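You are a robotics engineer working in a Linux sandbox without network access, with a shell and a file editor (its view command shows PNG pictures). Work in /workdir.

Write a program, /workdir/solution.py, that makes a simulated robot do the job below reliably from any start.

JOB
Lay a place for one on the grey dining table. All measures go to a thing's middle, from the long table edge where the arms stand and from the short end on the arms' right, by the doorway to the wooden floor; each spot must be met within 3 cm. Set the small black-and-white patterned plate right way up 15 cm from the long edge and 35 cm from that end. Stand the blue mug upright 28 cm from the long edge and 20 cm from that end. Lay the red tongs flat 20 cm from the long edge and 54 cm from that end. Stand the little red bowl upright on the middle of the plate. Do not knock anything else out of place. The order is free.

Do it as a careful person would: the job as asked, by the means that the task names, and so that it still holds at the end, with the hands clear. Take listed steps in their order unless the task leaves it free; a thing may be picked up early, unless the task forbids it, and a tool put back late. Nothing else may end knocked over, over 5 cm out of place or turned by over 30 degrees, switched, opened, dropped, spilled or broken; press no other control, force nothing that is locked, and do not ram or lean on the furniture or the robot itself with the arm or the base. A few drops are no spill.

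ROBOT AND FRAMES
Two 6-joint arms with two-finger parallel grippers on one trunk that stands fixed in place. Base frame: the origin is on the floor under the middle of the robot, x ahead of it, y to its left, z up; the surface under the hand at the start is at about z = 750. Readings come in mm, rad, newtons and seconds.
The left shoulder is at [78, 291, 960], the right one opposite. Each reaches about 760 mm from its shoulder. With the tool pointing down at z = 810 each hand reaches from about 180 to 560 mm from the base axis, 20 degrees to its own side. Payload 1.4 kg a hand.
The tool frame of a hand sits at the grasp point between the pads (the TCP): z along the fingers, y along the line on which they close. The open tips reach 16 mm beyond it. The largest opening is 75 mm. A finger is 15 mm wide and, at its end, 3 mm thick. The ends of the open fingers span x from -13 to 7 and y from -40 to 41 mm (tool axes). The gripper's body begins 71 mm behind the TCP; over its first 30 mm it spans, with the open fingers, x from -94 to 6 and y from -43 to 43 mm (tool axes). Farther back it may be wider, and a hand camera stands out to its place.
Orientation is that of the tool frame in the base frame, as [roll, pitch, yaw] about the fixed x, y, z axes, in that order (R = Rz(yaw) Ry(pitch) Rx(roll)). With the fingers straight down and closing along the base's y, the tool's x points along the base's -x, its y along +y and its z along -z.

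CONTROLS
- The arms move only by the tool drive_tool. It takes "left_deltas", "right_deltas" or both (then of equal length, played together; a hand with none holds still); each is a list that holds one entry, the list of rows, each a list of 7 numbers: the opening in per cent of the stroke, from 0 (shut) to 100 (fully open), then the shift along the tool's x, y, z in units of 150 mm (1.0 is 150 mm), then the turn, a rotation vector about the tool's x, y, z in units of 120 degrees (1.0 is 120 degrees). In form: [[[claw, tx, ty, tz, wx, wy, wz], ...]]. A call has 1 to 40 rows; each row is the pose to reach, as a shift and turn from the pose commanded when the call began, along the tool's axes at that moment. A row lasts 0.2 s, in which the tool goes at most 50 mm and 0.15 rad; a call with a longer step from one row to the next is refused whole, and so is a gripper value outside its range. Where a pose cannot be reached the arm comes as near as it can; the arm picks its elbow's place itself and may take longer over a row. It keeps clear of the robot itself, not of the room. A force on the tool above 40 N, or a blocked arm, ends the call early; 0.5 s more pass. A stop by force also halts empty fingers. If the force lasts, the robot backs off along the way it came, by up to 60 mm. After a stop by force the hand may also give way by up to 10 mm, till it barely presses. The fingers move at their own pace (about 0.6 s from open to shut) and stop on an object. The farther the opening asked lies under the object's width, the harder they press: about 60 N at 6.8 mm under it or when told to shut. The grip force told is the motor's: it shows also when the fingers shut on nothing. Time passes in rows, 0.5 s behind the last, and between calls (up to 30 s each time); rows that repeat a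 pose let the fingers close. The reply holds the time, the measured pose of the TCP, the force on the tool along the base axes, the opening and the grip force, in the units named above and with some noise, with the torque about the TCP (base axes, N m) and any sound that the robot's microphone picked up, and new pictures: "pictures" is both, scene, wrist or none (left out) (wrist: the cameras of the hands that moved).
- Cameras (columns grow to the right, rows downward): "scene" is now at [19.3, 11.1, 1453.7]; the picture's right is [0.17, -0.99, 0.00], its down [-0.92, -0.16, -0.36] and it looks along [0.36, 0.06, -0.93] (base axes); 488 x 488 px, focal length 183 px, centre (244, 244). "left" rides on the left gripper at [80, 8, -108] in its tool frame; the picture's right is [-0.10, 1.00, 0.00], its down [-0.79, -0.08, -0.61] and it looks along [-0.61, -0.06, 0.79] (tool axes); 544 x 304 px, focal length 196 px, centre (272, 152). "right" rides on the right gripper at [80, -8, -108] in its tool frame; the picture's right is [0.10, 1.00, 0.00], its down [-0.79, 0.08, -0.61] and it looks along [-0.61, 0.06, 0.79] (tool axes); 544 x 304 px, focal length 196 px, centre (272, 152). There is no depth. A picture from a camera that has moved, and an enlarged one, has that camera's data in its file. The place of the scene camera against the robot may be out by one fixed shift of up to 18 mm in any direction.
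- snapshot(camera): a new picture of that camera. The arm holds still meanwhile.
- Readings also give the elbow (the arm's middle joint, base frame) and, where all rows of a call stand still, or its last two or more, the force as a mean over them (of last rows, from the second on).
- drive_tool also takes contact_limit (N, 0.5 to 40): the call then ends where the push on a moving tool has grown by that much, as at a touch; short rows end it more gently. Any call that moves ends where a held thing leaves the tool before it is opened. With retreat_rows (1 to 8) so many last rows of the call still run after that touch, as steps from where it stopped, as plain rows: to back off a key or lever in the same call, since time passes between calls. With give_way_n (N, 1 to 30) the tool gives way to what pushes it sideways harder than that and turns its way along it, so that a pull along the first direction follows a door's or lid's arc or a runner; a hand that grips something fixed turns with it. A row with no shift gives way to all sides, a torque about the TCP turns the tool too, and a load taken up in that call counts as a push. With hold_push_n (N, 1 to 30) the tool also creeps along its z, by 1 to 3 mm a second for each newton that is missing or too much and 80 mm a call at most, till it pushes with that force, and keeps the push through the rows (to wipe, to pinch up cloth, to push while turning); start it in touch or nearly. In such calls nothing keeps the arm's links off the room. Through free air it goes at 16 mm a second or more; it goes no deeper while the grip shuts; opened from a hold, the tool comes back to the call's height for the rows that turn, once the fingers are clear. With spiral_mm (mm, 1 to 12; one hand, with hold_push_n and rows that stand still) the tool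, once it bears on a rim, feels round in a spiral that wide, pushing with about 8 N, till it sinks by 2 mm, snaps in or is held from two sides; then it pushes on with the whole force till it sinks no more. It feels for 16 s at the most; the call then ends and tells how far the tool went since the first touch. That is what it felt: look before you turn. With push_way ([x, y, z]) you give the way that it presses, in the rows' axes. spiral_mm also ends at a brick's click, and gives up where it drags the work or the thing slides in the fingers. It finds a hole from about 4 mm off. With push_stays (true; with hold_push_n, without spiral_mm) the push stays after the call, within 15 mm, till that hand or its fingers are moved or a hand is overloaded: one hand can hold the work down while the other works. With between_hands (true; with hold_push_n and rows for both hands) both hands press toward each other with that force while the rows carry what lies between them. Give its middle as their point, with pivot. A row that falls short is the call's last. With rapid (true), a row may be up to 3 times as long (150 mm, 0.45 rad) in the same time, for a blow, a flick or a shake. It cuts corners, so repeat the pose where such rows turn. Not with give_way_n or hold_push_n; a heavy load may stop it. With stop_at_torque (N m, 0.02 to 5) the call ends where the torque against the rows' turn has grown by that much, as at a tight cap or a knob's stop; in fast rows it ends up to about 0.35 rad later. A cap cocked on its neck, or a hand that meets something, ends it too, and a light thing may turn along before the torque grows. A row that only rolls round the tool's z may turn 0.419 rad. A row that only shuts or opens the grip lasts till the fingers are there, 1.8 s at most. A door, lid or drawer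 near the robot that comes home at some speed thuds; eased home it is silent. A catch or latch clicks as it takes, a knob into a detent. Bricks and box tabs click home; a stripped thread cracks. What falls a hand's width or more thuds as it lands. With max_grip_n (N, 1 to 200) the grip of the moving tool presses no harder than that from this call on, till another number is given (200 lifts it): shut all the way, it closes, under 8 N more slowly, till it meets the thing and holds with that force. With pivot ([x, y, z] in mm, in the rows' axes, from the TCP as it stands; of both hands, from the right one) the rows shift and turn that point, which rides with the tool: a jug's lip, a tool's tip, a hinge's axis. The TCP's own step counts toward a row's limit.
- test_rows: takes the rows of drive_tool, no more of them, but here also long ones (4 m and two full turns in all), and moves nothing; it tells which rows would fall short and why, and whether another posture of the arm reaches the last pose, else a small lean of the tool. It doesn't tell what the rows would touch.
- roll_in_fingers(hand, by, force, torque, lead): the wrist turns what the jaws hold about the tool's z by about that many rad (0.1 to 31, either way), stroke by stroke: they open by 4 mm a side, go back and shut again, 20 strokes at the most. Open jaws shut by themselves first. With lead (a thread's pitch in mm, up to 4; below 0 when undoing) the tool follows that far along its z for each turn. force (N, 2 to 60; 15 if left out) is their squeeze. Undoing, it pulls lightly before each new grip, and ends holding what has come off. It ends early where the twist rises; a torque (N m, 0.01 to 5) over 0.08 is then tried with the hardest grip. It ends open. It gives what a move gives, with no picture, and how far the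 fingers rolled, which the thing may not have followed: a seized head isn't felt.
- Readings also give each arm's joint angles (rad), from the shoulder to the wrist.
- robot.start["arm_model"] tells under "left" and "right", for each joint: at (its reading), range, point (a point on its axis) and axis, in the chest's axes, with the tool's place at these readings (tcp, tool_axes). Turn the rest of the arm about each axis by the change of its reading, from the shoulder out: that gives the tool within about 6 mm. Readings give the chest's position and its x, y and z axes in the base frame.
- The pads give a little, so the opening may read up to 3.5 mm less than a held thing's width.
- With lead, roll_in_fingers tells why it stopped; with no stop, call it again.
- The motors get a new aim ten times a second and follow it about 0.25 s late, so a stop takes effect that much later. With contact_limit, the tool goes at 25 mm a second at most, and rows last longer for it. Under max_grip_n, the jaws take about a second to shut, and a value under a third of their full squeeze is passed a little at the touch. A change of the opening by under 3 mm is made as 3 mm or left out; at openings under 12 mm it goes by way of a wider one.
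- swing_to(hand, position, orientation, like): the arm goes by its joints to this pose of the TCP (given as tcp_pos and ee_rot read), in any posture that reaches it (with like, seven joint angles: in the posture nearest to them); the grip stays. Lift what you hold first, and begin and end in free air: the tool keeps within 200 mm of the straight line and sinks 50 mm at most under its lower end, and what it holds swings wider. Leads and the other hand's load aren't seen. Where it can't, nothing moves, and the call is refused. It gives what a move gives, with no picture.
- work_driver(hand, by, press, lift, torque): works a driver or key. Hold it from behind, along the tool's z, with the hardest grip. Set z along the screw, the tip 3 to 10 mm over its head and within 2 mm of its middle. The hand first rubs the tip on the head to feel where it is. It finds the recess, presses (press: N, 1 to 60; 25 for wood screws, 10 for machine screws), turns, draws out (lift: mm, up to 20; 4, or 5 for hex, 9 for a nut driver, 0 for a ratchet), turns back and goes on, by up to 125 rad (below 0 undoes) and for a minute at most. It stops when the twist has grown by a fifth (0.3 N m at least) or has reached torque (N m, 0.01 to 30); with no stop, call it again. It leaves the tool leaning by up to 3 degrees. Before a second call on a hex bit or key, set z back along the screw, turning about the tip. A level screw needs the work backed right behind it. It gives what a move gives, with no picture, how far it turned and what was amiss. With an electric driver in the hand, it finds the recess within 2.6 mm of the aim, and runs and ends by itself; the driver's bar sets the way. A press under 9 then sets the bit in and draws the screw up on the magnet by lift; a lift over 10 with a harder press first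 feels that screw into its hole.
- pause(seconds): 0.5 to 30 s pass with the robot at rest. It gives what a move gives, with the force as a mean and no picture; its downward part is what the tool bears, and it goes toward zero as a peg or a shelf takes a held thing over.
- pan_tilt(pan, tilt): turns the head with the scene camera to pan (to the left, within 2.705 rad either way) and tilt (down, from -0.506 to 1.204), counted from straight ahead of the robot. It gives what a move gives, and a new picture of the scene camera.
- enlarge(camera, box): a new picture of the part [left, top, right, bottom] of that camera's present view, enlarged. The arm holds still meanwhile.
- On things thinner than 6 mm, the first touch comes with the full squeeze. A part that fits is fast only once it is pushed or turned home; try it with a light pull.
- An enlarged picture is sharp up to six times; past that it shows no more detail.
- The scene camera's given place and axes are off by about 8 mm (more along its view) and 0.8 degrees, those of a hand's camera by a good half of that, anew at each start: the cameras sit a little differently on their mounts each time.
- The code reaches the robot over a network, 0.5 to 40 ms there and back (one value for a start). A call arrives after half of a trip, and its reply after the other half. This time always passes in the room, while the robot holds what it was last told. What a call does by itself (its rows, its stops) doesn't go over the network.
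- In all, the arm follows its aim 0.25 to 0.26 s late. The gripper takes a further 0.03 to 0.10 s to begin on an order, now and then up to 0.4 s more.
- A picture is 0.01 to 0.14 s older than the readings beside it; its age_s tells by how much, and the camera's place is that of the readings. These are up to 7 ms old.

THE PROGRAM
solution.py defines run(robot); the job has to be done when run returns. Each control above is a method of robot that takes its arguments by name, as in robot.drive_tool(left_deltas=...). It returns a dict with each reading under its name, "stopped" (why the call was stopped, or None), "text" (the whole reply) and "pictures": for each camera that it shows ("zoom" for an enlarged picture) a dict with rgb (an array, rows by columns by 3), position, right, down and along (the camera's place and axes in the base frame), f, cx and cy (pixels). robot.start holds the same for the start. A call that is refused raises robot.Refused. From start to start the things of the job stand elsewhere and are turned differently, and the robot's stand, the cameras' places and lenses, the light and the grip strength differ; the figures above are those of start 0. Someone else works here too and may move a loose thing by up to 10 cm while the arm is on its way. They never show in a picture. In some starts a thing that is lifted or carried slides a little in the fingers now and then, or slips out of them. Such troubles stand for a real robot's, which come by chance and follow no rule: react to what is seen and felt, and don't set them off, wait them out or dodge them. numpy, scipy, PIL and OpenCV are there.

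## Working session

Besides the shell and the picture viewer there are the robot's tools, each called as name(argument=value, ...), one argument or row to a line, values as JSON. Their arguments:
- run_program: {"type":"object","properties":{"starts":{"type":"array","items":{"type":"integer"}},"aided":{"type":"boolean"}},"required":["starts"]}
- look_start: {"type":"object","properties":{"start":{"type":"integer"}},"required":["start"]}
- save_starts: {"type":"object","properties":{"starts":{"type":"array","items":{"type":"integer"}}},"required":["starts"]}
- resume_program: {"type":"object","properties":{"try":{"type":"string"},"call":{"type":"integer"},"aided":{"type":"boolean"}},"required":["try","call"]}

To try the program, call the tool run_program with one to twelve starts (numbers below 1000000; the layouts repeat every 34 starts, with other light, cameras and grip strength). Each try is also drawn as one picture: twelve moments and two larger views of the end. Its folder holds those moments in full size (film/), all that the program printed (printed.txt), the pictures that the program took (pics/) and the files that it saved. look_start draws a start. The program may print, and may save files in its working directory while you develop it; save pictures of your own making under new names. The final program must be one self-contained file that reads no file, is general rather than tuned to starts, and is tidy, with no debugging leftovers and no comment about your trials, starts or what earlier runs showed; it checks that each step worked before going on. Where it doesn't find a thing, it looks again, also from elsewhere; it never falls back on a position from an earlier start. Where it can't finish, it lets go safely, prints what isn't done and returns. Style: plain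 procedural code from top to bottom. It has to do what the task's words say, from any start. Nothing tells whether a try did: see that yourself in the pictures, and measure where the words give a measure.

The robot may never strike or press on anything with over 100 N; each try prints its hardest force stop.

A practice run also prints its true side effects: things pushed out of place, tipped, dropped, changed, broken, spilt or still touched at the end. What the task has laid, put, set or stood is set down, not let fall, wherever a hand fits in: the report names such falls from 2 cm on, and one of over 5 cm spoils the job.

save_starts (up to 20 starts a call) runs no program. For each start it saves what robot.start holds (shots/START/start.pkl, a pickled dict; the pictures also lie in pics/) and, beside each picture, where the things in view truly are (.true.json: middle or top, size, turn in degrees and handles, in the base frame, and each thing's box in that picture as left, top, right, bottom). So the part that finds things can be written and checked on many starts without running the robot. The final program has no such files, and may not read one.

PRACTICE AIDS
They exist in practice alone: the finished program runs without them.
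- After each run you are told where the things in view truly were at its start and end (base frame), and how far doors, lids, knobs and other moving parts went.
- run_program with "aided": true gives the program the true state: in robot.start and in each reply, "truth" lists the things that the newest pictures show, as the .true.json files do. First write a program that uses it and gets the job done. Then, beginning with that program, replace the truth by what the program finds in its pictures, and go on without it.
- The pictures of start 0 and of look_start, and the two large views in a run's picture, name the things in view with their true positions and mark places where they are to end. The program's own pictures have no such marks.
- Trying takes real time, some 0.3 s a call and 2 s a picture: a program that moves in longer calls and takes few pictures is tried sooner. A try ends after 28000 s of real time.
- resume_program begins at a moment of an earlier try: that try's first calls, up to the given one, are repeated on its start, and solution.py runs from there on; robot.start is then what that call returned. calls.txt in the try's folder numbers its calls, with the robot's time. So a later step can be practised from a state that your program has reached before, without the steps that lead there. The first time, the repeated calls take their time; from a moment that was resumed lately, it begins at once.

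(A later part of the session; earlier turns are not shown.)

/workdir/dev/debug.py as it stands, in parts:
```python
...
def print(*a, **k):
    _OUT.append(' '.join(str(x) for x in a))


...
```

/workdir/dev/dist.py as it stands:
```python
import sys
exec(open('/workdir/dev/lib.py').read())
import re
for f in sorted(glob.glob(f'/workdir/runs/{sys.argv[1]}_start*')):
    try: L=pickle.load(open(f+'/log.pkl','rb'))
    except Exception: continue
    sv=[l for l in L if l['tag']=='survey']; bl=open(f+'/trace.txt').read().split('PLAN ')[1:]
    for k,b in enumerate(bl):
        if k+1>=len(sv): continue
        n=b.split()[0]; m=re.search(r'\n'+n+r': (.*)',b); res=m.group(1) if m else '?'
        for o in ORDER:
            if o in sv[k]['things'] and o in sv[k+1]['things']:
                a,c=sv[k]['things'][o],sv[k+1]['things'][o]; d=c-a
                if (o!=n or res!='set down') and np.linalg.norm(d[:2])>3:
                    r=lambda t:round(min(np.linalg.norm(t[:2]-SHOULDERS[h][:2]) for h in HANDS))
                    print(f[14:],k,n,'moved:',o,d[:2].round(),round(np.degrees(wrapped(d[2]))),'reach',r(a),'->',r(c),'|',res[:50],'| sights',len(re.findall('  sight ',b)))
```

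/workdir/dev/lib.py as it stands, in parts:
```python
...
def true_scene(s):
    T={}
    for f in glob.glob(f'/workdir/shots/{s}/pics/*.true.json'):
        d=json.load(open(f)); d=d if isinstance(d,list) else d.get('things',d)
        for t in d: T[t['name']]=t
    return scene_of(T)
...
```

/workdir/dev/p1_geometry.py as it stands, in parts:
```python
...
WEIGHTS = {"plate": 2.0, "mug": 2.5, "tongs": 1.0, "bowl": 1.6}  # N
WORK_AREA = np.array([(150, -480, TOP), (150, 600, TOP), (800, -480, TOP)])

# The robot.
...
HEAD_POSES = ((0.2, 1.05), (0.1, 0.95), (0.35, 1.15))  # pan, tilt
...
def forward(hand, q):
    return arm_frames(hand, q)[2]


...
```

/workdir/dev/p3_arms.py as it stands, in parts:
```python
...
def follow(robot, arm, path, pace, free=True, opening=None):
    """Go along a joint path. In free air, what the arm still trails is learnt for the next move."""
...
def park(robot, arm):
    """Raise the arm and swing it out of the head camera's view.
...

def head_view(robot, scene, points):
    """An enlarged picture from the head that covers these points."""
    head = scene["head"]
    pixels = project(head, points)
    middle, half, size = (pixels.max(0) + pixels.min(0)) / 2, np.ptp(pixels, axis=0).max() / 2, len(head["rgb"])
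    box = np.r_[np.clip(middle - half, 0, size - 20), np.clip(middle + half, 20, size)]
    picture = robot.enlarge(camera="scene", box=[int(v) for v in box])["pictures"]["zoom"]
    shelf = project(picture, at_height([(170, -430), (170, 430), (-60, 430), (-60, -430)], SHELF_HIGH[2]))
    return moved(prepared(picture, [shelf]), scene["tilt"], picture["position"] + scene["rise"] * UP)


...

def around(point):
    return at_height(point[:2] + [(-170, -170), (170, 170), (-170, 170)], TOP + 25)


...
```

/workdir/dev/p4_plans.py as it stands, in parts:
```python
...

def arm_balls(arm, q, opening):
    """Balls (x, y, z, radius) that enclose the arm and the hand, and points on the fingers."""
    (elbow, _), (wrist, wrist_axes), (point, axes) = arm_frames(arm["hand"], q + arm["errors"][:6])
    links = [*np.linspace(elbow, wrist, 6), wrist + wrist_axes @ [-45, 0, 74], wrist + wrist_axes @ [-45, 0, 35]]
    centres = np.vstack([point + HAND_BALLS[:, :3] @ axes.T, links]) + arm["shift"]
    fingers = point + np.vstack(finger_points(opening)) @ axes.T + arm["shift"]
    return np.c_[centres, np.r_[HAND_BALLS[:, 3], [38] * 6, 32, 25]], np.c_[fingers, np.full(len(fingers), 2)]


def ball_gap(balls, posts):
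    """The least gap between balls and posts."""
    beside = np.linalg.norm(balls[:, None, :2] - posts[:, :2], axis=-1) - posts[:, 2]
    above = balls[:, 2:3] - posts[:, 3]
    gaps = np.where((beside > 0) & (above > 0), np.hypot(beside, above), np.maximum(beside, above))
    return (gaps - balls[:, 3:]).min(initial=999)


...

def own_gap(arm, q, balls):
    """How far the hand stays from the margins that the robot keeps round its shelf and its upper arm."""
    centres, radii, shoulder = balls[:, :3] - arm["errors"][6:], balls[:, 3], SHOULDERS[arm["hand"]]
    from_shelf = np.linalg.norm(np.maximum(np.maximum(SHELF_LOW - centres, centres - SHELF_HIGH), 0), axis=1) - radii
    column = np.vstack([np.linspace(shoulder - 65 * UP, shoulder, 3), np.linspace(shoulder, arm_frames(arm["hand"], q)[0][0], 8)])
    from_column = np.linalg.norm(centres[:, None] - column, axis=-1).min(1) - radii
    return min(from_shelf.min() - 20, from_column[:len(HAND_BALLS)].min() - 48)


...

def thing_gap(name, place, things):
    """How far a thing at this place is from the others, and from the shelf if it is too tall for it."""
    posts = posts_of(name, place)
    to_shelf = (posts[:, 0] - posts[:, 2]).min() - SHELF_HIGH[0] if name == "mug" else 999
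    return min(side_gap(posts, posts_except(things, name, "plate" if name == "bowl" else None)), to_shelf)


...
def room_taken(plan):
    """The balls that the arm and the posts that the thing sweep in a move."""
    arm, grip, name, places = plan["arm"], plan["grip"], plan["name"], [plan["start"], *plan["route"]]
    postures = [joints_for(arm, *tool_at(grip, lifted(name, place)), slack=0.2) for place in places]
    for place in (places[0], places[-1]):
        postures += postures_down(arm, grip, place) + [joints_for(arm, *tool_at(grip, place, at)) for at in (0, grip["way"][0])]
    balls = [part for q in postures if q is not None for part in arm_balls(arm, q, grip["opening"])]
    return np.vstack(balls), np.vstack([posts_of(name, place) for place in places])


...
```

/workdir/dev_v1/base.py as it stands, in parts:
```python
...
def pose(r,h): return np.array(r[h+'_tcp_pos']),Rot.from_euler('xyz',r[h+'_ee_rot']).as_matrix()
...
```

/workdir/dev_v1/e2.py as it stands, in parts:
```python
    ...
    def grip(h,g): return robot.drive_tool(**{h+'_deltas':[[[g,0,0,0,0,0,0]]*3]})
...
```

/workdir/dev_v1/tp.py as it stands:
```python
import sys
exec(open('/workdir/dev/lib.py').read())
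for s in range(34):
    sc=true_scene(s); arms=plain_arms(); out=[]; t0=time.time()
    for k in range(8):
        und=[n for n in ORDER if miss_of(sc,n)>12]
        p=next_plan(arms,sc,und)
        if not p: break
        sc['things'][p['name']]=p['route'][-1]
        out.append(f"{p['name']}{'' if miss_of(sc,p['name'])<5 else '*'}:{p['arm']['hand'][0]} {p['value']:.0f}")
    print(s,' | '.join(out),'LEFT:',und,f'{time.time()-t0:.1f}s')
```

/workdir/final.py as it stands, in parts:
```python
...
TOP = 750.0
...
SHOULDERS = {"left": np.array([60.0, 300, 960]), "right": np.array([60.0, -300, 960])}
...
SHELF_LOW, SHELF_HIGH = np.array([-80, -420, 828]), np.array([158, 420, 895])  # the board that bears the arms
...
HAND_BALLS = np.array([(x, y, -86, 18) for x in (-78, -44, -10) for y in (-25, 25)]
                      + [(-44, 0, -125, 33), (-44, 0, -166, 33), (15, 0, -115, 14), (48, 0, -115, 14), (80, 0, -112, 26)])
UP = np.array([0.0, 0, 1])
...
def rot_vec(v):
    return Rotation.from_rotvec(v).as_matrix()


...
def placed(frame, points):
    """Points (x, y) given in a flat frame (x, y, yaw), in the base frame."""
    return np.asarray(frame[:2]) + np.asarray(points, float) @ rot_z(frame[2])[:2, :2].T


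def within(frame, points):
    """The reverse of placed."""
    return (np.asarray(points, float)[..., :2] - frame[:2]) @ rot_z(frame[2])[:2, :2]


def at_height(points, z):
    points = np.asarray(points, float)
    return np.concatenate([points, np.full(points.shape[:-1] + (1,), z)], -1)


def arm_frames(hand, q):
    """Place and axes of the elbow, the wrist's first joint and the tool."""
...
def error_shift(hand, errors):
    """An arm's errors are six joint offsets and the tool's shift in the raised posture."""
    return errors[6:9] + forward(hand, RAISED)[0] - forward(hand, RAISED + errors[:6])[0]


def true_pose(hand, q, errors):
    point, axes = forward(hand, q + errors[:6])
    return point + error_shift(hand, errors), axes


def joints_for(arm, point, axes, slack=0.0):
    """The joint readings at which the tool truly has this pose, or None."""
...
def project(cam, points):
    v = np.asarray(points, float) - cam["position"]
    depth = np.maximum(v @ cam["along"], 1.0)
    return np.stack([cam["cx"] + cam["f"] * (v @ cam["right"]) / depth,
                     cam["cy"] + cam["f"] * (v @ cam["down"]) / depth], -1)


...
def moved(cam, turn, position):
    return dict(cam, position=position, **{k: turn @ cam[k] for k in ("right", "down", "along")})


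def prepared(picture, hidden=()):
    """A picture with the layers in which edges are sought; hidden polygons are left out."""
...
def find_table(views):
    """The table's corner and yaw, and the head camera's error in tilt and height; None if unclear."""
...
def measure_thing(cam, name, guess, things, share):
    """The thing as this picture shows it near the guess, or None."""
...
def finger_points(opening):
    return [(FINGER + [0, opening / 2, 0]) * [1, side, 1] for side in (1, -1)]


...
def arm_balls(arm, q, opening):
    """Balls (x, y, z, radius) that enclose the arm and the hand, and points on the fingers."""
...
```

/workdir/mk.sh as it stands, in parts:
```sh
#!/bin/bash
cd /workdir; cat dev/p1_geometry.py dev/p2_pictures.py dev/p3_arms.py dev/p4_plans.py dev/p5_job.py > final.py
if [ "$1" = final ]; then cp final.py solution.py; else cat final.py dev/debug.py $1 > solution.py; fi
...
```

View /workdir/pics/a.png

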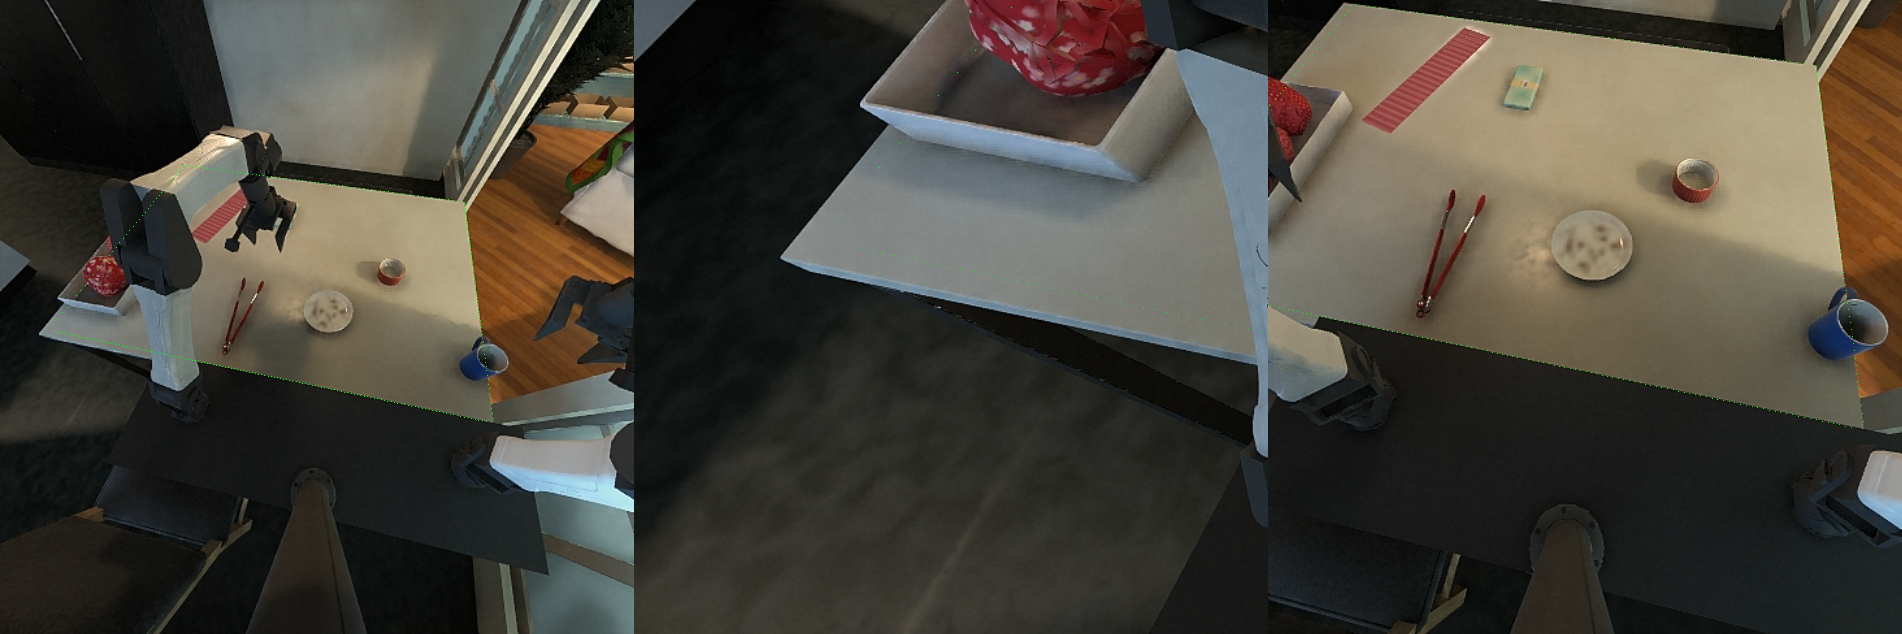

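```bash
cd /workdir; cat > dev/tt.py <<'E'
exec(open('/workdir/dev/lib.py').read())
import sys,re
from multiprocessing import Pool
MASK=float(sys.argv[1])
def prep(c,front=170):
    shelf = project(c, at_height([(front, -430-(front-170)), (front, 430+(front-170)), (-60, 430+(front-170)), (-60, -430-(front-170))], SHELF_HIGH[2]))
    return prepared(c,[shelf])
_f=fit_curves; LAST=[]
def fit_curves(*a,**k):
    r=_f(*a,**k); LAST.append(r); return r
def one(f):
    s=int(f.split('start')[1]); T=true_scene(s%34)
    L=pickle.load(open(f+'/log.pkl','rb')); H=[l['cam'] for l in L if l['tag']=='head'][:3]
    views=[prep(c,MASK) for c in H]; x=find_table(views); r=LAST[-1]
    if x is None: return f[14:],None,r['hits']
    c=moved(prep(H[2]),rot_vec([x[3],x[4],0]),H[2]['position']+x[5]*UP)
    E=[]
    for n in ('plate','bowl'):
        tr=within(T['table'],T['things'][n][:2]); m=measure_thing(c,n,np.r_[placed(x[:3],tr),0,TOP],{},0.3)
        E+=[*(within(x[:3],m[:2])-tr)] if m is not None else [np.nan]*2
    return f[14:],np.r_[T['table'][:2],x[:2]-T['table'][:2],np.degrees(x[2]),x[5],E,r['strain']],r['hits']
fs=[f for f in sorted(glob.glob('/workdir/runs/0*_start*')) if int(f[14:17])>=13]
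with Pool(8) as p: R=p.map(one,fs)
A=np.array([r[1] for r in R if r[1] is not None])
for r in R:
    if r[1] is None or len(sys.argv)>2 or not np.abs(r[1][6:10]).max()<7: print(*r)
print(len(R),len(A),'mean',np.nanmean(A,0),'std',np.nanstd(A,0),'max',np.nanmax(abs(A),0)); Hh=np.array([r[2] for r in R]); print('min hits',Hh.min(0),'p10',np.percentile(Hh,10,axis=0))
E
nproc; time python dev/tt.py 170; python dev/tt.py 200
```

```text
2
019_start127 [ 170.5 -440.    35.     1.1   -0.3   -2.3  -17.4    5.9  -13.2    4.2    5.6] [55 49  6 26  0  0  0  0 58 64  1 75]
64 64 mean [ 181.4 -385.3    0.1    0.8   -0.     2.5   -0.    -0.2    0.7    0.3    6.5] std [35.9 35.  10.5 10.5  0.4  5.8  2.4  2.2  2.   1.4  3.9] max [270.5 440.   35.   22.5   1.1  23.1  17.4   5.9  13.2   4.2  19.7]
min hits [46 39  1 20  0  0  0  0 46 44  1  0] p10 [50.  42.3  6.3 23.3  0.   0.   0.  27.  51.3 56.  10.   0. ]
64 64 mean [ 181.4 -385.3   -1.3    1.7   -0.     1.9    0.6   -0.7    1.3   -0.     6.3] std [35.9 35.   9.   9.9  0.4  5.9  0.5  1.9  0.8  1.1  3.7] max [270.5 440.   23.9  21.1   1.   23.1   2.2   4.9   2.8   2.7  19.2]
min hits [46 38  0 16  0  0  0 23 45 44  9  0] p10 [49.3 42.   7.  20.   0.   0.   0.  25.  50.  59.  10.   0. ]
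real	0m15.604s
user	0m26.611s
sys	0m3.324s
```

```bash
cd /workdir; python - <<'E'
p='dev/p3_arms.py'; s=open(p).read()
old=s[s.index("def head_view"):s.index("def around")]
new='''def head_view(robot, scene, points, margin=12):
    """An enlarged picture from the head that covers these points. The shelf is left out, with a margin round it."""
    head = scene["head"]
    pixels = project(head, points)
    middle, half, size = (pixels.max(0) + pixels.min(0)) / 2, np.ptp(pixels, axis=0).max() / 2, len(head["rgb"])
    box = np.r_[np.clip(middle - half, 0, size - 20), np.clip(middle + half, 20, size)]
    picture = robot.enlarge(camera="scene", box=[int(v) for v in box])["pictures"]["zoom"]
    front, side = SHELF_HIGH[:2] + margin
    shelf = project(picture, at_height([(front, -side), (front, side), (-60, side), (-60, -side)], SHELF_HIGH[2]))
    return moved(prepared(picture, [shelf]), scene["tilt"], picture["position"] + scene["rise"] * UP)


def survey_table(robot, arms):
    """Turn the head and measure the table; None if that fails in every head pose.

    The table's near edge shows only beside the left arm, and only when that is stretched forward.
    The shelf gets a wide margin here, so that its edge can't pass for the table's.
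    """
    for pan, tilt in HEAD_POSES:
        follow(robot, arms["left"], [np.array([-0.15, 0.55, 1.15, 1.2, 0, 0])], 42)
        scene = {"head": robot.pan_tilt(pan=pan, tilt=tilt)["pictures"]["scene"], "tilt": np.eye(3), "rise": 0.0}
        views = [head_view(robot, scene, area, margin=45) for area in (WHOLE_TABLE, NEAR_LEFT_CORNER)]
        park(robot, arms["left"])
        table = find_table(views + [head_view(robot, scene, WORK_AREA, margin=45)])
        if table is not None:
            return dict(scene, table=table[:3], tilt=rot_vec([table[3], table[4], 0]), rise=table[5], things={})
    return None


'''
s=s.replace(old,new); open(p,'w').write(s)
p='dev/p1_geometry.py'; s=open(p).read()
s=s.replace('''WORK_AREA = np.array([(150, -480, TOP), (150, 600, TOP), (800, -480, TOP)])
''','''
# What the head camera's enlarged pictures are to cover.
WHOLE_TABLE = np.array([(100, -900, TOP), (100, 1500, TOP), (1500, -900, TOP)])
NEAR_LEFT_CORNER = np.array([(100, 500, TOP), (300, 1000, TOP), (100, 1000, TOP)])
WORK_AREA = np.array([(150, -480, TOP), (150, 600, TOP), (800, -480, TOP)])
''')
open(p,'w').write(s)
E
python dev/tt.py 203;  python dev/tt.py 220; awk '/PLAN mug/{f=1} f' runs/019_start129/trace.txt | grep -v "^  look" | sed -n 1,42p | cut -c1-200
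```

```text
64 64 mean [ 181.4 -385.3   -1.3    1.6   -0.     2.     0.6   -0.7    1.3   -0.     6.3] std [35.9 35.   9.   9.9  0.4  5.9  0.5  1.9  0.8  1.1  3.7] max [270.5 440.   23.8  20.8   1.   23.1   1.9   4.8   2.5   2.9  19.1]
min hits [46 38  1 17  0  0  0 22 47 45  8  0] p10 [48.  42.   7.  20.   0.   0.   0.  25.  50.  59.3  9.3  0. ]
64 64 mean [ 181.4 -385.3   -1.5    1.9   -0.1    1.8    0.7   -0.9    1.4   -0.1    6.1] std [35.9 35.   9.1 10.1  0.4  5.8  0.6  2.   0.8  1.2  3.7] max [270.5 440.   23.6  21.4   1.   23.3   2.2   5.4   3.    3.1  18.9]
min hits [43 38  0 14  0  0  0 20 46 41  6  0] p10 [47.  42.   5.6 16.3  0.   0.   0.  22.  47.  59.9  9.3  0. ]
PLAN mug right lean 0 from [ 235.8 -275.5    0.   750. ] to [ 442.4 -207.7    0.   750. ] n=12
   drive r t=136.0 n=12 tcp=[ 215.7 -237.9  968. ] lag=[-0.2 -0.5  0.7 -0.4 -0.3  0.1] F=[2.6 0.1 1.8] gap=40.0 gf=0.1  
   drive r t=136.7 n=1 tcp=[ 215.7 -237.9  968. ] lag=[-0.2 -0.5  0.7 -0.4 -0.3  0.1] F=[ 1.6 -0.2  1.5] gap=40.0 gf=0.1 {'pictures': 'wrist'} 
  errors r [-0.   0.   0.7  0.9  1.7  4.3] [  1.1 -19.6  -1.1] hits [36 27 21 19  4  2  0  0  0  0  0 32  0] of [44 30 24 24  8  8  0  0  0  0  0 38  0] strain 1.3 tcp [ 217.2 -239.7  968.2]
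   drive r t=138.8 n=7 tcp=[ 212.5 -243.   894.8] lag=[-0.1  0.2  0.5 -0.2  0.7  0. ] F=[ 0.3 -0.2  2.5] gap=40.0 gf=0.1  
   drive r t=139.5 n=1 tcp=[ 212.6 -243.3  894.8] lag=[-0.   0.2  0.5 -0.2  0.7  0. ] F=[ 0.  -0.7  1.7] gap=40.0 gf=0.1 {'pictures': 'wrist'} 
  errors r [ 0.  -0.   0.6  1.   1.5  4.3] [  2.  -19.3  -1.4] hits [31 28 15 21  6  5  0  0  0  0  0 25  0] of [35 30 18 24  8  8  0  0  0  0  0 28  0] strain 0.8 tcp [ 213.7 -243.   894.4]
  sight mug [ 0.1  0.1  0.  -0. ] 78 88
   drive r t=141.4 n=6 tcp=[ 214.4 -243.9  868.8] lag=[-0.1  0.   0.6 -0.3  0.3 -0. ] F=[ 0.  -0.5  1.1] gap=40.0 gf=0.0  
   drive r t=142.1 n=1 tcp=[ 214.4 -243.9  868.8] lag=[-0.1  0.   0.6 -0.3  0.3 -0. ] F=[-0.6  0.   1.1] gap=40.0 gf=0.1 {'pictures': 'wrist'} 
  errors r [ 0.  -0.   0.6  1.   1.4  4.4] [  2.4 -19.8  -1.2] hits [33 27 16 16  6  7  0  0  0  0  0 24  0] of [40 30 17 24  8  8  0  0  0  0  0 28  0] strain 0.3 tcp [ 214.8 -244.5  869. ]
  sight mug [ 0.1  0.   0.  -0. ] 67 87
   drive r t=143.7 n=7 tcp=[ 214.5 -242.9  847.5] lag=[ 0.1  1.7  2.  -3.2 -0.5 -0.1] F=[-0.5 -0.7  2.2] gap=40.0 gf=0.0  STOP the arm fell short
     text: right hand out of reach, approached as far as the arm can: row 5 (row 5: the arm would meet the robot's body; short by 8.0 mm and 0.0 rad) / right joints allow a turn about the tool's z of:
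   drive r t=145.0 n=4 tcp=[ 214.5 -242.9  847.5] lag=[0. 0. 0. 0. 0. 0.] F=[-0.3 -1.   1.7] gap=40.0 gf=0.1  
   drive r t=147.3 n=9 tcp=[ 212.7 -244.2  906.2] lag=[ 0.3 -0.7 -0.8  0.3  0.2  0.4] F=[ 0.   0.7 -2. ] gap=40.0 gf=0.1  
   drive r t=149.0 n=6 tcp=[ 211.8 -244.6  975.4] lag=[ 0.4 -0.1 -1.4  0.5  0.5  0.5] F=[ 0.1 -0.7 -1.1] gap=40.0 gf=0.0  
   drive r t=152.0 n=12 tcp=[ 289.5 -415.2 1029.3] lag=[ 0.  -0.1 -1.   0.4 -0.   0.2] F=[-1.2  2.  -1.7] gap=75.1 gf=0.1  
   parked r [-0.1 -0.7  0.4 -0.1 -0.3  0. ] sag [ 0.2 -0.7 -0.5  0.1 -0.4  0.5]
mug: the arm fell short
survey {'plate': array([154.7, 345.3,  -5.9]), 'tongs': array([204. , 540. ,  15.1]), 'mug': array([ 73.4, 132.5,   0. ]), 'bowl': array([424.8, 432.3,   0. ])}
PLAN mug right lean 0 from [ 235.8 -275.5    0.   750. ] to [ 442.4 -207.7    0.   750. ] n=12
   drive r t=155.7 n=9 tcp=[ 216.7 -306.6  970.6] lag=[ 0.6 -0.8  0.6 -0.2 -0.1  0.9] F=[2.7 0.6 2.4] gap=40.0 gf=0.0  
   drive r t=156.4 n=1 tcp=[ 216.7 -306.6  970.6] lag=[ 0.6 -0.8  0.6 -0.2 -0.1  0.9] F=[2.1 0.5 1.9] gap=40.0 gf=0.1 {'pictures': 'wrist'} 
  errors r [ 0.  -0.1  0.5  0.9  1.   4.2] [  2.1 -19.3  -0.9] hits [74 25 23 14  6  3 22 18 18  8  8 23 12] of [80 30 24 24  8  8 30 24 24  8  8 23 20] strain 3.1 tcp [ 216.5 -306.1  970.9]
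   drive r t=158.4 n=7 tcp=[ 213.4 -306.5  901.1] lag=[ 0.1  0.8  1.3 -1.4  0.6  0.1] F=[-0.5  0.   2. ] gap=40.0 gf=0.1  STOP the arm fell short
     text: right hand out of reach, approached as far as the arm can: row 6 (row 6: the arm would meet the robot's body; short by 5.0 mm and 0.0 rad) / right joints allow a turn about the tool's z of:
   drive r t=159.7 n=4 tcp=[ 213.4 -306.5  901.1] lag=[0. 0. 0. 0. 0. 0.] F=[0.8 0.3 2.6] gap=40.0 gf=0.1  
   drive r t=162.0 n=9 tcp=[ 211.8 -306.9  957.7] lag=[-0.  -0.8 -1.2  0.8 -0.1 -0. ] F=[-0.4 -0.1 -3.1] gap=40.0 gf=0.1  
   drive r t=164.3 n=9 tcp=[ 286.  -415.2 1029.6] lag=[-0.1  0.2 -0.9  0.4 -0.6 -0. ] F=[-1.3  0.1  0.4] gap=75.1 gf=0.0  
   parked r [-0.1 -0.4 -0.4  0.  -0.3  0.2] sag [ 0.1 -0.4 -0.4  0.  -1.   0.3]
mug: the arm fell short
survey {'plate': array([154.8, 345.3,  -5.9]), 'tongs': array([204. , 540. ,  15.1]), 'mug': array([ 73.4, 132.5,   0. ]), 'bowl': array([424.8, 432.3,   0. ])}
PLAN mug right lean 0 from [ 235.8 -275.5    0.   750. ] to [ 442.4 -207.7    0.   750. ] n=12
   drive r t=168.9 n=13 tcp=[ 252.5 -306.4  969.8] lag=[-0.   0.1  0.1 -0.2 -0.3 -0.5] F=[ 2.5 -0.8  1.4] gap=40.0 gf=0.0  
   drive r t=169.6 n=1 tcp=[ 252.5 -306.4  969.8] lag=[-0.   0.1  0.1 -0.2 -0.3 -0.5] F=[ 3.  -0.2  1. ] gap=40.0 gf=0.0 {'pictures': 'wrist'} 
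  errors r [-0.  -0.1  0.5  0.7  1.2  4.3] [  1.2 -19.8  -0.9] hits [35 27 20 19  3  3  0  0 12  0  0 62 12] of [41 30 24 24  8  8  0  0 15  0  0 63 13] strain 1.9 tcp [ 251.7 -306.7  969.8]
   drive r t=171.8 n=7 tcp=[ 253.2 -313.4  895. ] lag=[ 0.1  0.5  0.1 -0.2  0.4  0.2] F=[-0.2  0.2  1.9] gap=40.0 gf=0.0  
   drive r t=172.5 n=1 tcp=[ 253.2 -313.4  895. ] lag=[ 0.1  0.5  0.1 -0.2  0.4  0.2] F=[-0.5  0.2  1.5] gap=40.0 gf=0.1 {'pictures': 'wrist'} 
  errors r [ 0.1 -0.2  0.4  0.7  1.2  4.1] [  2.  -18.3  -1.1] hits [15 26 14 16  5  4  0  0  0  0  0 61 13] of [18 30 17 24  8  8  0  0  0  0  0 64 13] strain 2.3 tcp [ 254.6 -311.9  894.6]
  sight mug [-0.   0.1  0.   0. ] 61 87
   drive r t=174.3 n=6 tcp=[ 252.9 -308.9  869.3] lag=[-0.   0.5  0.2 -0.3 -0.1 -0.1] F=[0.1 0.1 2.1] gap=40.0 gf=0.1  
```

```bash
cd /workdir; cat > dev/t1.py <<'E'
exec(open('/workdir/dev/lib.py').read())
L=pickle.load(open(f'/workdir/runs/019_start129/log.pkl','rb'))
for l in L:
    if l['tag']=='look' and l['hand']=='right':
        p,R=true_pose('right',l['q'],l['errors'])
        for tgt,z in (((214.4,-243.9,868.8),847.5),((216.7,-306.6,970.6),901.1)):
            if np.linalg.norm(p-tgt)<2.5:
                arm=dict(hand='right',errors=l['errors'],shift=error_shift('right',l['errors']))
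                print('axes',np.degrees(Rotation.from_matrix(R).as_euler('xyz')))
                for dz in (0,-10):
                    pt=np.r_[(214.5,-242.9) if z<850 else (213.4,-306.5),z+dz]
                    q=joints_for(arm,pt,R); body,f=arm_balls(arm,q,40); balls=np.vstack([body,f])
                    centres, radii, shoulder = balls[:, :3] - arm["errors"][6:], balls[:, 3], SHOULDERS['right']
                    from_shelf = np.linalg.norm(np.maximum(np.maximum(SHELF_LOW - centres, centres - SHELF_HIGH), 0), axis=1) - radii
                    column = np.vstack([np.linspace(shoulder - 65 * UP, shoulder, 3), np.linspace(shoulder, arm_frames('right', q)[0][0], 8)])
                    fc = np.linalg.norm(centres[:, None] - column, axis=-1).min(1) - radii
                    print(np.degrees(q),'shelf',from_shelf.min(),from_shelf.argmin(),'col',fc[:11].min(),fc[:11].argmin(),'cam',centres[10], 'read cam',forward('right',q)[0]+forward('right',q)[1]@[80,-8,-108])
E
python dev/t1.py; ls dev; grep -n "body" runs/0*/trace.txt | cut -c1-200
```

```text
axes [-179.6   -0.1 -165.1]
[ 24.9  -5.3 141.   42.9  -1.1   5.8] shelf 36.86467452599458 29 col 68.01530777213898 10 cam [ 135.1 -243.4  961. ] read cam [ 138.3 -257.4  954.3]
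[ 24.9  -3.7 142.3  40.   -1.1   5.8] shelf 29.953851568737264 10 col 68.44469844366736 10 cam [ 135.1 -243.4  951. ] read cam [ 138.4 -257.4  944.2]
axes [179.   1. 165.]
[ -0.3 -17.6 136.9  57.9  -2.1  10.3] shelf 40.33756543883036 36 col 62.016262595666205 10 cam [ 131.4 -267.3 1012.9] read cam [ 126.3 -283.8 1006.5]
[ -0.3 -16.8 138.8  55.3  -2.1  10.3] shelf 39.41590394033531 36 col 60.17874607029762 10 cam [ 131.4 -267.3 1002.9] read cam [ 126.4 -283.8  996.5]
base.py
cal.pkl
check.py
debug.py
dist.py
e1.py
e2.py
e3.py
fit0.py
lib.py
p1_geometry.py
p2_pictures.py
p3_arms.py
p4_plans.py
p5_job.py
rec.pkl
see0.py
show.py
t.py
t0.py
t1.py
t2.py
tp.py
tp2.py
tt.py
vis.py
x1.py
x2.py
runs/019_start129/trace.txt:138:     text: right hand out of reach, approached as far as the arm can: row 5 (row 5: the arm would meet the robot's body; short by 8.0 mm and 0.0 rad) / right joints all
runs/019_start129/trace.txt:152:     text: right hand out of reach, approached as far as the arm can: row 6 (row 6: the arm would meet the robot's body; short by 5.0 mm and 0.0 rad) / right joints all
```

```bash
cd /workdir; python - <<'E'
p='dev/p4_plans.py'; s=open(p).read()
old=s[s.index("def arm_balls"):s.index("def ball_gap")]
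new='''def arm_balls(hand, q, opening, shift=0.0):
    """Balls (x, y, z, radius) that enclose the hand and the arm, and points on the fingers."""
    (elbow, _), (wrist, wrist_axes), (point, axes) = arm_frames(hand, q)
    links = [*np.linspace(elbow, wrist, 6), wrist + wrist_axes @ [-45, 0, 74], wrist + wrist_axes @ [-45, 0, 35]]
    centres = np.vstack([point + HAND_BALLS[:, :3] @ axes.T, links]) + shift
    fingers = point + np.vstack(finger_points(opening)) @ axes.T + shift
    return np.c_[centres, np.r_[HAND_BALLS[:, 3], [38] * 6, 32, 25]], np.c_[fingers, np.full(len(fingers), 2)]


def true_balls(arm, q, opening):
    return arm_balls(arm["hand"], q + arm["errors"][:6], opening, arm["shift"])


'''
s=s.replace(old,new)
old=s[s.index("def own_gap"):s.index("def thing_gap")]
new='''def own_gap(hand, q, opening):
    """How far the hand stays, by its readings, from the margins that the robot keeps round its shelf and its upper arm."""
    balls, shoulder = np.vstack(arm_balls(hand, q, opening)), SHOULDERS[hand]
    centres, radii = balls[:, :3], balls[:, 3]
    from_shelf = np.linalg.norm(np.maximum(np.maximum(SHELF_LOW - centres, centres - SHELF_HIGH), 0), axis=1) - radii
    column = np.vstack([np.linspace(shoulder - 65 * UP, shoulder, 3), np.linspace(shoulder, arm_frames(hand, q)[0][0], 8)])
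    from_column = np.linalg.norm(centres[:, None] - column, axis=-1).min(1) - radii
    return min(from_shelf.min() - 20, from_column[:len(HAND_BALLS)].min() - 62)


def arm_gap(arm, q, opening, others, handled):
    """How far the arm stays from the robot, the table and the things. The fingers may touch the handled thing."""
    body, fingers = true_balls(arm, q, opening)
    mug_handle = handled[1:] if len(handled) == 3 else handled[:0]
    return min(ball_gap(np.vstack([body, fingers]), others), ball_gap(body, handled), ball_gap(fingers, mug_handle),
               own_gap(arm["hand"], q, opening), (body[:, 2] - body[:, 3]).min() - TOP + 8)


'''
s=s.replace(old,new)
s=s.replace('for part in arm_balls(arm, q, grip["opening"])]','for part in true_balls(arm, q, grip["opening"])]')
open(p,'w').write(s)
E
grep -n "arm_balls\|own_gap" dev/p*.py; cat dev/tp.py; time python dev/tp.py 0 34 2>&1 | cut -c1-220
```

```text
dev/p4_plans.py:17:def arm_balls(hand, q, opening, shift=0.0):
dev/p4_plans.py:27:    return arm_balls(arm["hand"], q + arm["errors"][:6], opening, arm["shift"])
dev/p4_plans.py:43:def own_gap(hand, q, opening):
dev/p4_plans.py:45:    balls, shoulder = np.vstack(arm_balls(hand, q, opening)), SHOULDERS[hand]
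dev/p4_plans.py:58:               own_gap(arm["hand"], q, opening), (body[:, 2] - body[:, 3]).min() - TOP + 8)
import sys
exec(open('/workdir/dev/lib.py').read())
lo,hi=int(sys.argv[1]),int(sys.argv[2]); quiet=len(sys.argv)>3
for seed in range(lo,hi):
    s=seed%34; rng=np.random.default_rng(seed)
    sc=true_scene(s); arms=plain_arms(); out=[]; t0=time.time(); when=-1
    if seed>=34:
        sh=np.r_[rng.normal(size=2)*7,0]; when=rng.integers(0,4)
        sc['table'][:2]+=sh[:2]
        for t in sc['things'].values(): t[:2]+=sh[:2]
        for h,a in arms.items():
            a['errors']=np.r_[np.radians([0.6,0.3,0.5,1.6,1.3,2.0])*rng.normal(size=6)+np.radians([0,0,.6,0,0,0]),sh+rng.normal(size=3)*3]; a['shift']=error_shift(h,a['errors'])
    for k in range(12):
        und=[n for n in ORDER if miss_of(sc,n)>12]
        p=next_plan(arms,sc,und)
        if not p: break
        n=p['name']
        if k==when and n!='bowl':
            for _ in range(100):
                a=rng.uniform(0,6.3); new=sc['things'][n]+np.r_[rng.uniform(60,100)*np.array([np.cos(a),np.sin(a)]),rng.uniform(-.44,.44),0]
                P=posts_of(n,new); w=within(sc['table'],P)
                if thing_gap(n,new,sc['things'])>8 and (w-P[:,2:3]).min()>0: break
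            sc['things'][n]=new; out.append(f'[{n} moved to {new[:2]}]'); continue
        sc['things'][n]=p['route'][-1]+np.r_[rng.normal(size=2)*3*(seed>=34),0,0]
        out.append(f"{n}{'' if miss_of(sc,n)<12 else '*'}:{p['arm']['hand'][0]} {p['value']:.0f}")
    if not quiet or und or len(out)>7: print(seed,s,' | '.join(out),'LEFT:',und,f'{time.time()-t0:.1f}s',flush=True)
    if und: pickle.dump((sc,arms),open(f'/workdir/pics/stuck{seed}.pkl','wb'))
0 0 plate:l 50 | tongs:l 71 | mug:r 75 | bowl:l 34 LEFT: [] 1.7s
1 1 tongs*:l 72 | plate:l 65 | tongs:l 70 | mug:r 81 | bowl:r 40 LEFT: [] 2.9s
2 2 tongs*:l 78 | plate:l 65 | tongs:l 70 | mug:r 45 | bowl:r 38 LEFT: [] 2.6s
3 3 tongs*:l 78 | plate:l 63 | tongs:l 67 | mug:r 81 | bowl:r 37 LEFT: [] 3.0s
4 4 plate:r 60 | tongs:l 79 | mug:r 81 | bowl:l 33 LEFT: [] 1.8s
5 5 plate:r 66 | tongs:l 76 | mug:r 79 | bowl:r 47 LEFT: [] 1.6s
6 6 tongs*:l 42 | plate:l 62 | tongs:l 51 | mug:r 75 | bowl:l 40 LEFT: [] 2.3s
7 7 plate:r 67 | tongs:l 74 | mug:r 77 | bowl:r 40 LEFT: [] 1.6s
8 8 tongs*:l 71 | plate:l 65 | tongs:l 69 | mug:r 80 | bowl:r 43 LEFT: [] 2.9s
9 9 tongs*:l 79 | plate:l 62 | tongs:l 67 | mug:r 77 | bowl:r 42 LEFT: [] 2.9s
10 10 tongs*:l 39 | plate:l 65 | tongs:l 69 | mug:r 80 | bowl:r 34 LEFT: [] 2.8s
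11 11 tongs*:l 64 | plate:l 67 | tongs:l 77 | mug:r 72 | bowl:l 20 LEFT: [] 2.6s
12 12 plate:r 63 | tongs:l 63 | mug:r 80 | bowl:l 41 LEFT: [] 1.6s
13 13 tongs*:l 65 | plate:l 63 | tongs:l 56 | mug:r 50 | bowl:l 48 LEFT: [] 2.1s
14 14 plate:l 57 | tongs:l 73 | mug:r 75 | bowl:r 40 LEFT: [] 1.8s
15 15 tongs*:l 78 | plate:l 65 | tongs:l 69 | mug:r 80 | bowl:l 36 LEFT: [] 3.0s
16 16 tongs*:l 75 | plate:l 64 | tongs:l 69 | mug:r 80 | bowl:r 43 LEFT: [] 2.8s
17 17 plate:l 54 | tongs:l 73 | mug:r 82 | bowl:r 34 LEFT: [] 1.7s
18 18 plate:l 35 | tongs:l 79 | mug:r 72 | bowl:l 31 LEFT: [] 1.3s
19 19 tongs*:l 81 | plate:l 66 | tongs:l 69 | mug:r 61 | bowl:l 33 LEFT: [] 2.6s
20 20 tongs*:l 56 | plate:l 66 | tongs:l 69 | mug:r 82 | bowl:r 43 LEFT: [] 2.9s
21 21 tongs*:l 78 | plate:l 62 | tongs:l 50 | mug:r 54 | bowl:r 37 LEFT: [] 2.4s
22 22 plate:r 60 | tongs:l 73 | mug:r 72 | bowl:r 24 LEFT: [] 2.3s
23 23 plate:l 42 | tongs:l 75 | mug:r 72 | bowl:r 35 LEFT: [] 1.6s
24 24 plate:l 59 | tongs:l 75 | mug:r 83 | bowl:r 29 LEFT: [] 1.5s
25 25 plate:r 63 | tongs:l 73 | mug:r 75 | bowl:r 39 LEFT: [] 1.5s
26 26 plate:r 60 | tongs:l 74 | mug:r 82 | bowl:r 34 LEFT: [] 1.6s
27 27 tongs*:l 68 | plate:l 63 | tongs:l 67 | mug:r 48 | bowl:l 43 LEFT: [] 2.6s
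28 28 plate:l 60 | tongs:l 72 | mug:r 78 | bowl:r 46 LEFT: [] 1.5s
29 29 tongs*:l 76 | plate:l 65 | tongs:l 58 | mug:r 52 | bowl:r 46 LEFT: [] 2.5s
30 30 tongs*:l 79 | plate:l 67 | tongs:l 70 | mug:r 78 | bowl:l 44 LEFT: [] 3.2s
31 31 plate:r 65 | tongs:l 73 | mug:r 80 | bowl:l 37 LEFT: [] 1.7s
32 32 tongs*:l 62 | plate:l 63 | tongs:l 69 | mug:r 79 | bowl:r 57 LEFT: [] 2.8s
33 33 plate:r 63 | tongs:l 73 | mug:r 79 | bowl:r 42 LEFT: [] 1.6s
real	1m15.661s
user	1m14.597s
sys	0m1.060s
```

```bash
cd /workdir; (python dev/tp.py 34 170 q > /tmp/a.txt 2>&1 &) ; python dev/tp.py 170 306 q 2>&1 | cut -c1-220; sleep 15; cut -c1-220 /tmp/a.txt; for r in 013 014 015 016 017 018 019; do python dev/dist.py $r; done 2>&1 | cut -c1-150
```

```text
47 13 tongs*:l 67 | [plate moved to [309.9 202.4]] | tongs*:l 62 | plate:l 60 | tongs*:l 73 | tongs:l 65 | mug:r 50 | bowl:l 49 LEFT: [] 3.2s
013_start10 0 tongs moved: tongs [-72.  33.] 5 reach 431 -> 352 | it is no longer there | sights 1
013_start2 0 tongs moved: tongs [  0. -61.] 18 reach 355 -> 371 | it is no longer there | sights 1
013_start21 1 plate moved: plate [-15.  52.] 0 reach 357 -> 321 | it is no longer there | sights 1
014_start39 3 bowl moved: bowl [83. 38.] 0 reach 594 -> 666 | it is no longer there | sights 1
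014_start49 0 tongs moved: tongs [ 2. 50.] -15 reach 363 -> 377 | it is no longer there | sights 1
014_start49 4 bowl moved: bowl [-3.  4.] 0 reach 594 -> 589 | stopped in row 7 (left hand): the held thing left  | sights 3
014_start50 0 tongs moved: tongs [ 70. -42.] -3 reach 390 -> 465 | it is no longer there | sights 1
014_start67 2 mug moved: mug [62. 66.] 0 reach 326 -> 389 | it is no longer there | sights 1
015_start24 4 bowl moved: bowl [-70.   2.] 0 reach 668 -> 606 | stopped in row 7 (right hand): the held thing left | sights 3
015_start24 5 bowl moved: bowl [-53.  16.] 0 reach 606 -> 568 | it is no longer there | sights 1
015_start48 1 tongs moved: tongs [ 52. -57.] 0 reach 395 -> 441 | it is no longer there | sights 1
015_start48 4 bowl moved: bowl [-255.   28.] 0 reach 582 -> 384 | dropped | sights 3
015_start51 1 tongs moved: tongs [78. 50.] -27 reach 388 -> 473 | it is no longer there | sights 1
015_start57 3 bowl moved: plate [9. 8.] 36 reach 404 -> 416 | dropped | sights 3
015_start57 3 bowl moved: bowl [-184.  -12.] 0 reach 650 -> 481 | dropped | sights 3
015_start57 4 bowl moved: plate [ 3. -3.] 0 reach 416 -> 416 | it is no longer there | sights 1
016_start24 3 bowl moved: bowl [-224.  -21.] 0 reach 668 -> 462 | dropped | sights 3
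016_start48 2 mug moved: mug [ 61. -18.] -4 reach 258 -> 320 | it is no longer there | sights 1
016_start48 4 bowl moved: bowl [-259.   31.] 0 reach 582 -> 383 | dropped | sights 3
016_start51 3 bowl moved: bowl [-180.  -33.] 0 reach 611 -> 446 | dropped | sights 3
016_start57 3 bowl moved: bowl [-242.   -8.] 0 reach 650 -> 435 | dropped | sights 3
016_start59 1 tongs moved: tongs [ 15. -50.] 8 reach 308 -> 322 | it is no longer there | sights 1
016_start59 4 bowl moved: bowl [-195.   15.] 0 reach 588 -> 410 | dropped | sights 3
016_start59 5 bowl moved: plate [-8.  4.] 0 reach 332 -> 328 | set down | sights 3
016_start7 1 tongs moved: tongs [-58.  52.] 3 reach 364 -> 319 | it is no longer there | sights 1
016_start7 4 bowl moved: bowl [-179.   39.] 0 reach 581 -> 442 | dropped | sights 3
016_start7 5 bowl moved: plate [ 2. -4.] 0 reach 369 -> 367 | set down | sights 3
017_start106 1 tongs moved: tongs [ 51. -66.] 0 reach 446 -> 502 | it is no longer there | sights 2
017_start107 3 bowl moved: bowl [-7. -0.] 0 reach 591 -> 585 | stopped in row 5 (right hand): the held thing left | sights 3
017_start107 4 bowl moved: bowl [-78.  11.] 0 reach 585 -> 524 | stopped in row 8 (left hand): the held thing left  | sights 3
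017_start112 2 tongs moved: tongs [-23.  84.] -8 reach 406 -> 406 | it is no longer there | sights 2
018_start115 0 tongs moved: tongs [88.  0.] -12 reach 266 -> 354 | it is no longer there | sights 2
018_start120 1 tongs moved: tongs [  0. -54.] 15 reach 460 -> 473 | it is no longer there | sights 2
018_start120 4 bowl moved: bowl [-4. -6.] 0 reach 663 -> 657 | stopped in row 7 (left hand): the held thing left  | sights 3
018_start121 0 tongs moved: tongs [-35. -82.] 35 reach 396 -> 338 | it is no longer there | sights 1
018_start122 0 tongs moved: tongs [60. 18.] -12 reach 420 -> 477 | it is no longer there | sights 1
018_start123 0 tongs moved: tongs [-4. 72.] 16 reach 389 -> 399 | stopped in row 6 (left hand): the held thing left  | sights 3
018_start124 0 plate moved: plate [-63.  13.] 0 reach 425 -> 361 | it is no longer there | sights 2
019_start125 2 mug moved: mug [89. 17.] 0 reach 233 -> 323 | it is no longer there | sights 1
019_start126 2 mug moved: mug [78. 32.] 4 reach 378 -> 460 | it is no longer there | sights 1
019_start128 2 mug moved: mug [ 58. -13.] -4 reach 422 -> 480 | it is no longer there | sights 1
019_start129 2 tongs moved: tongs [-35. -77.] 17 reach 406 -> 349 | it is no longer there | sights 1
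019_start130 2 mug moved: mug [66. 49.] 0 reach 363 -> 419 | it is no longer there | sights 1
019_start132 3 mug moved: mug [84. 19.] 0 reach 304 -> 390 | it is no longer there | sights 1
019_start133 0 plate moved: plate [-30. -41.] 0 reach 423 -> 411 | stopped in row 7 (right hand): the held thing left | sights 3
019_start134 0 tongs moved: tongs [64. -8.] -7 reach 351 -> 415 | it is no longer there | sights 1
019_start134 5 bowl moved: bowl [-5. -3.] 0 reach 484 -> 478 | stopped in row 7 (right hand): the held thing left | sights 3
```

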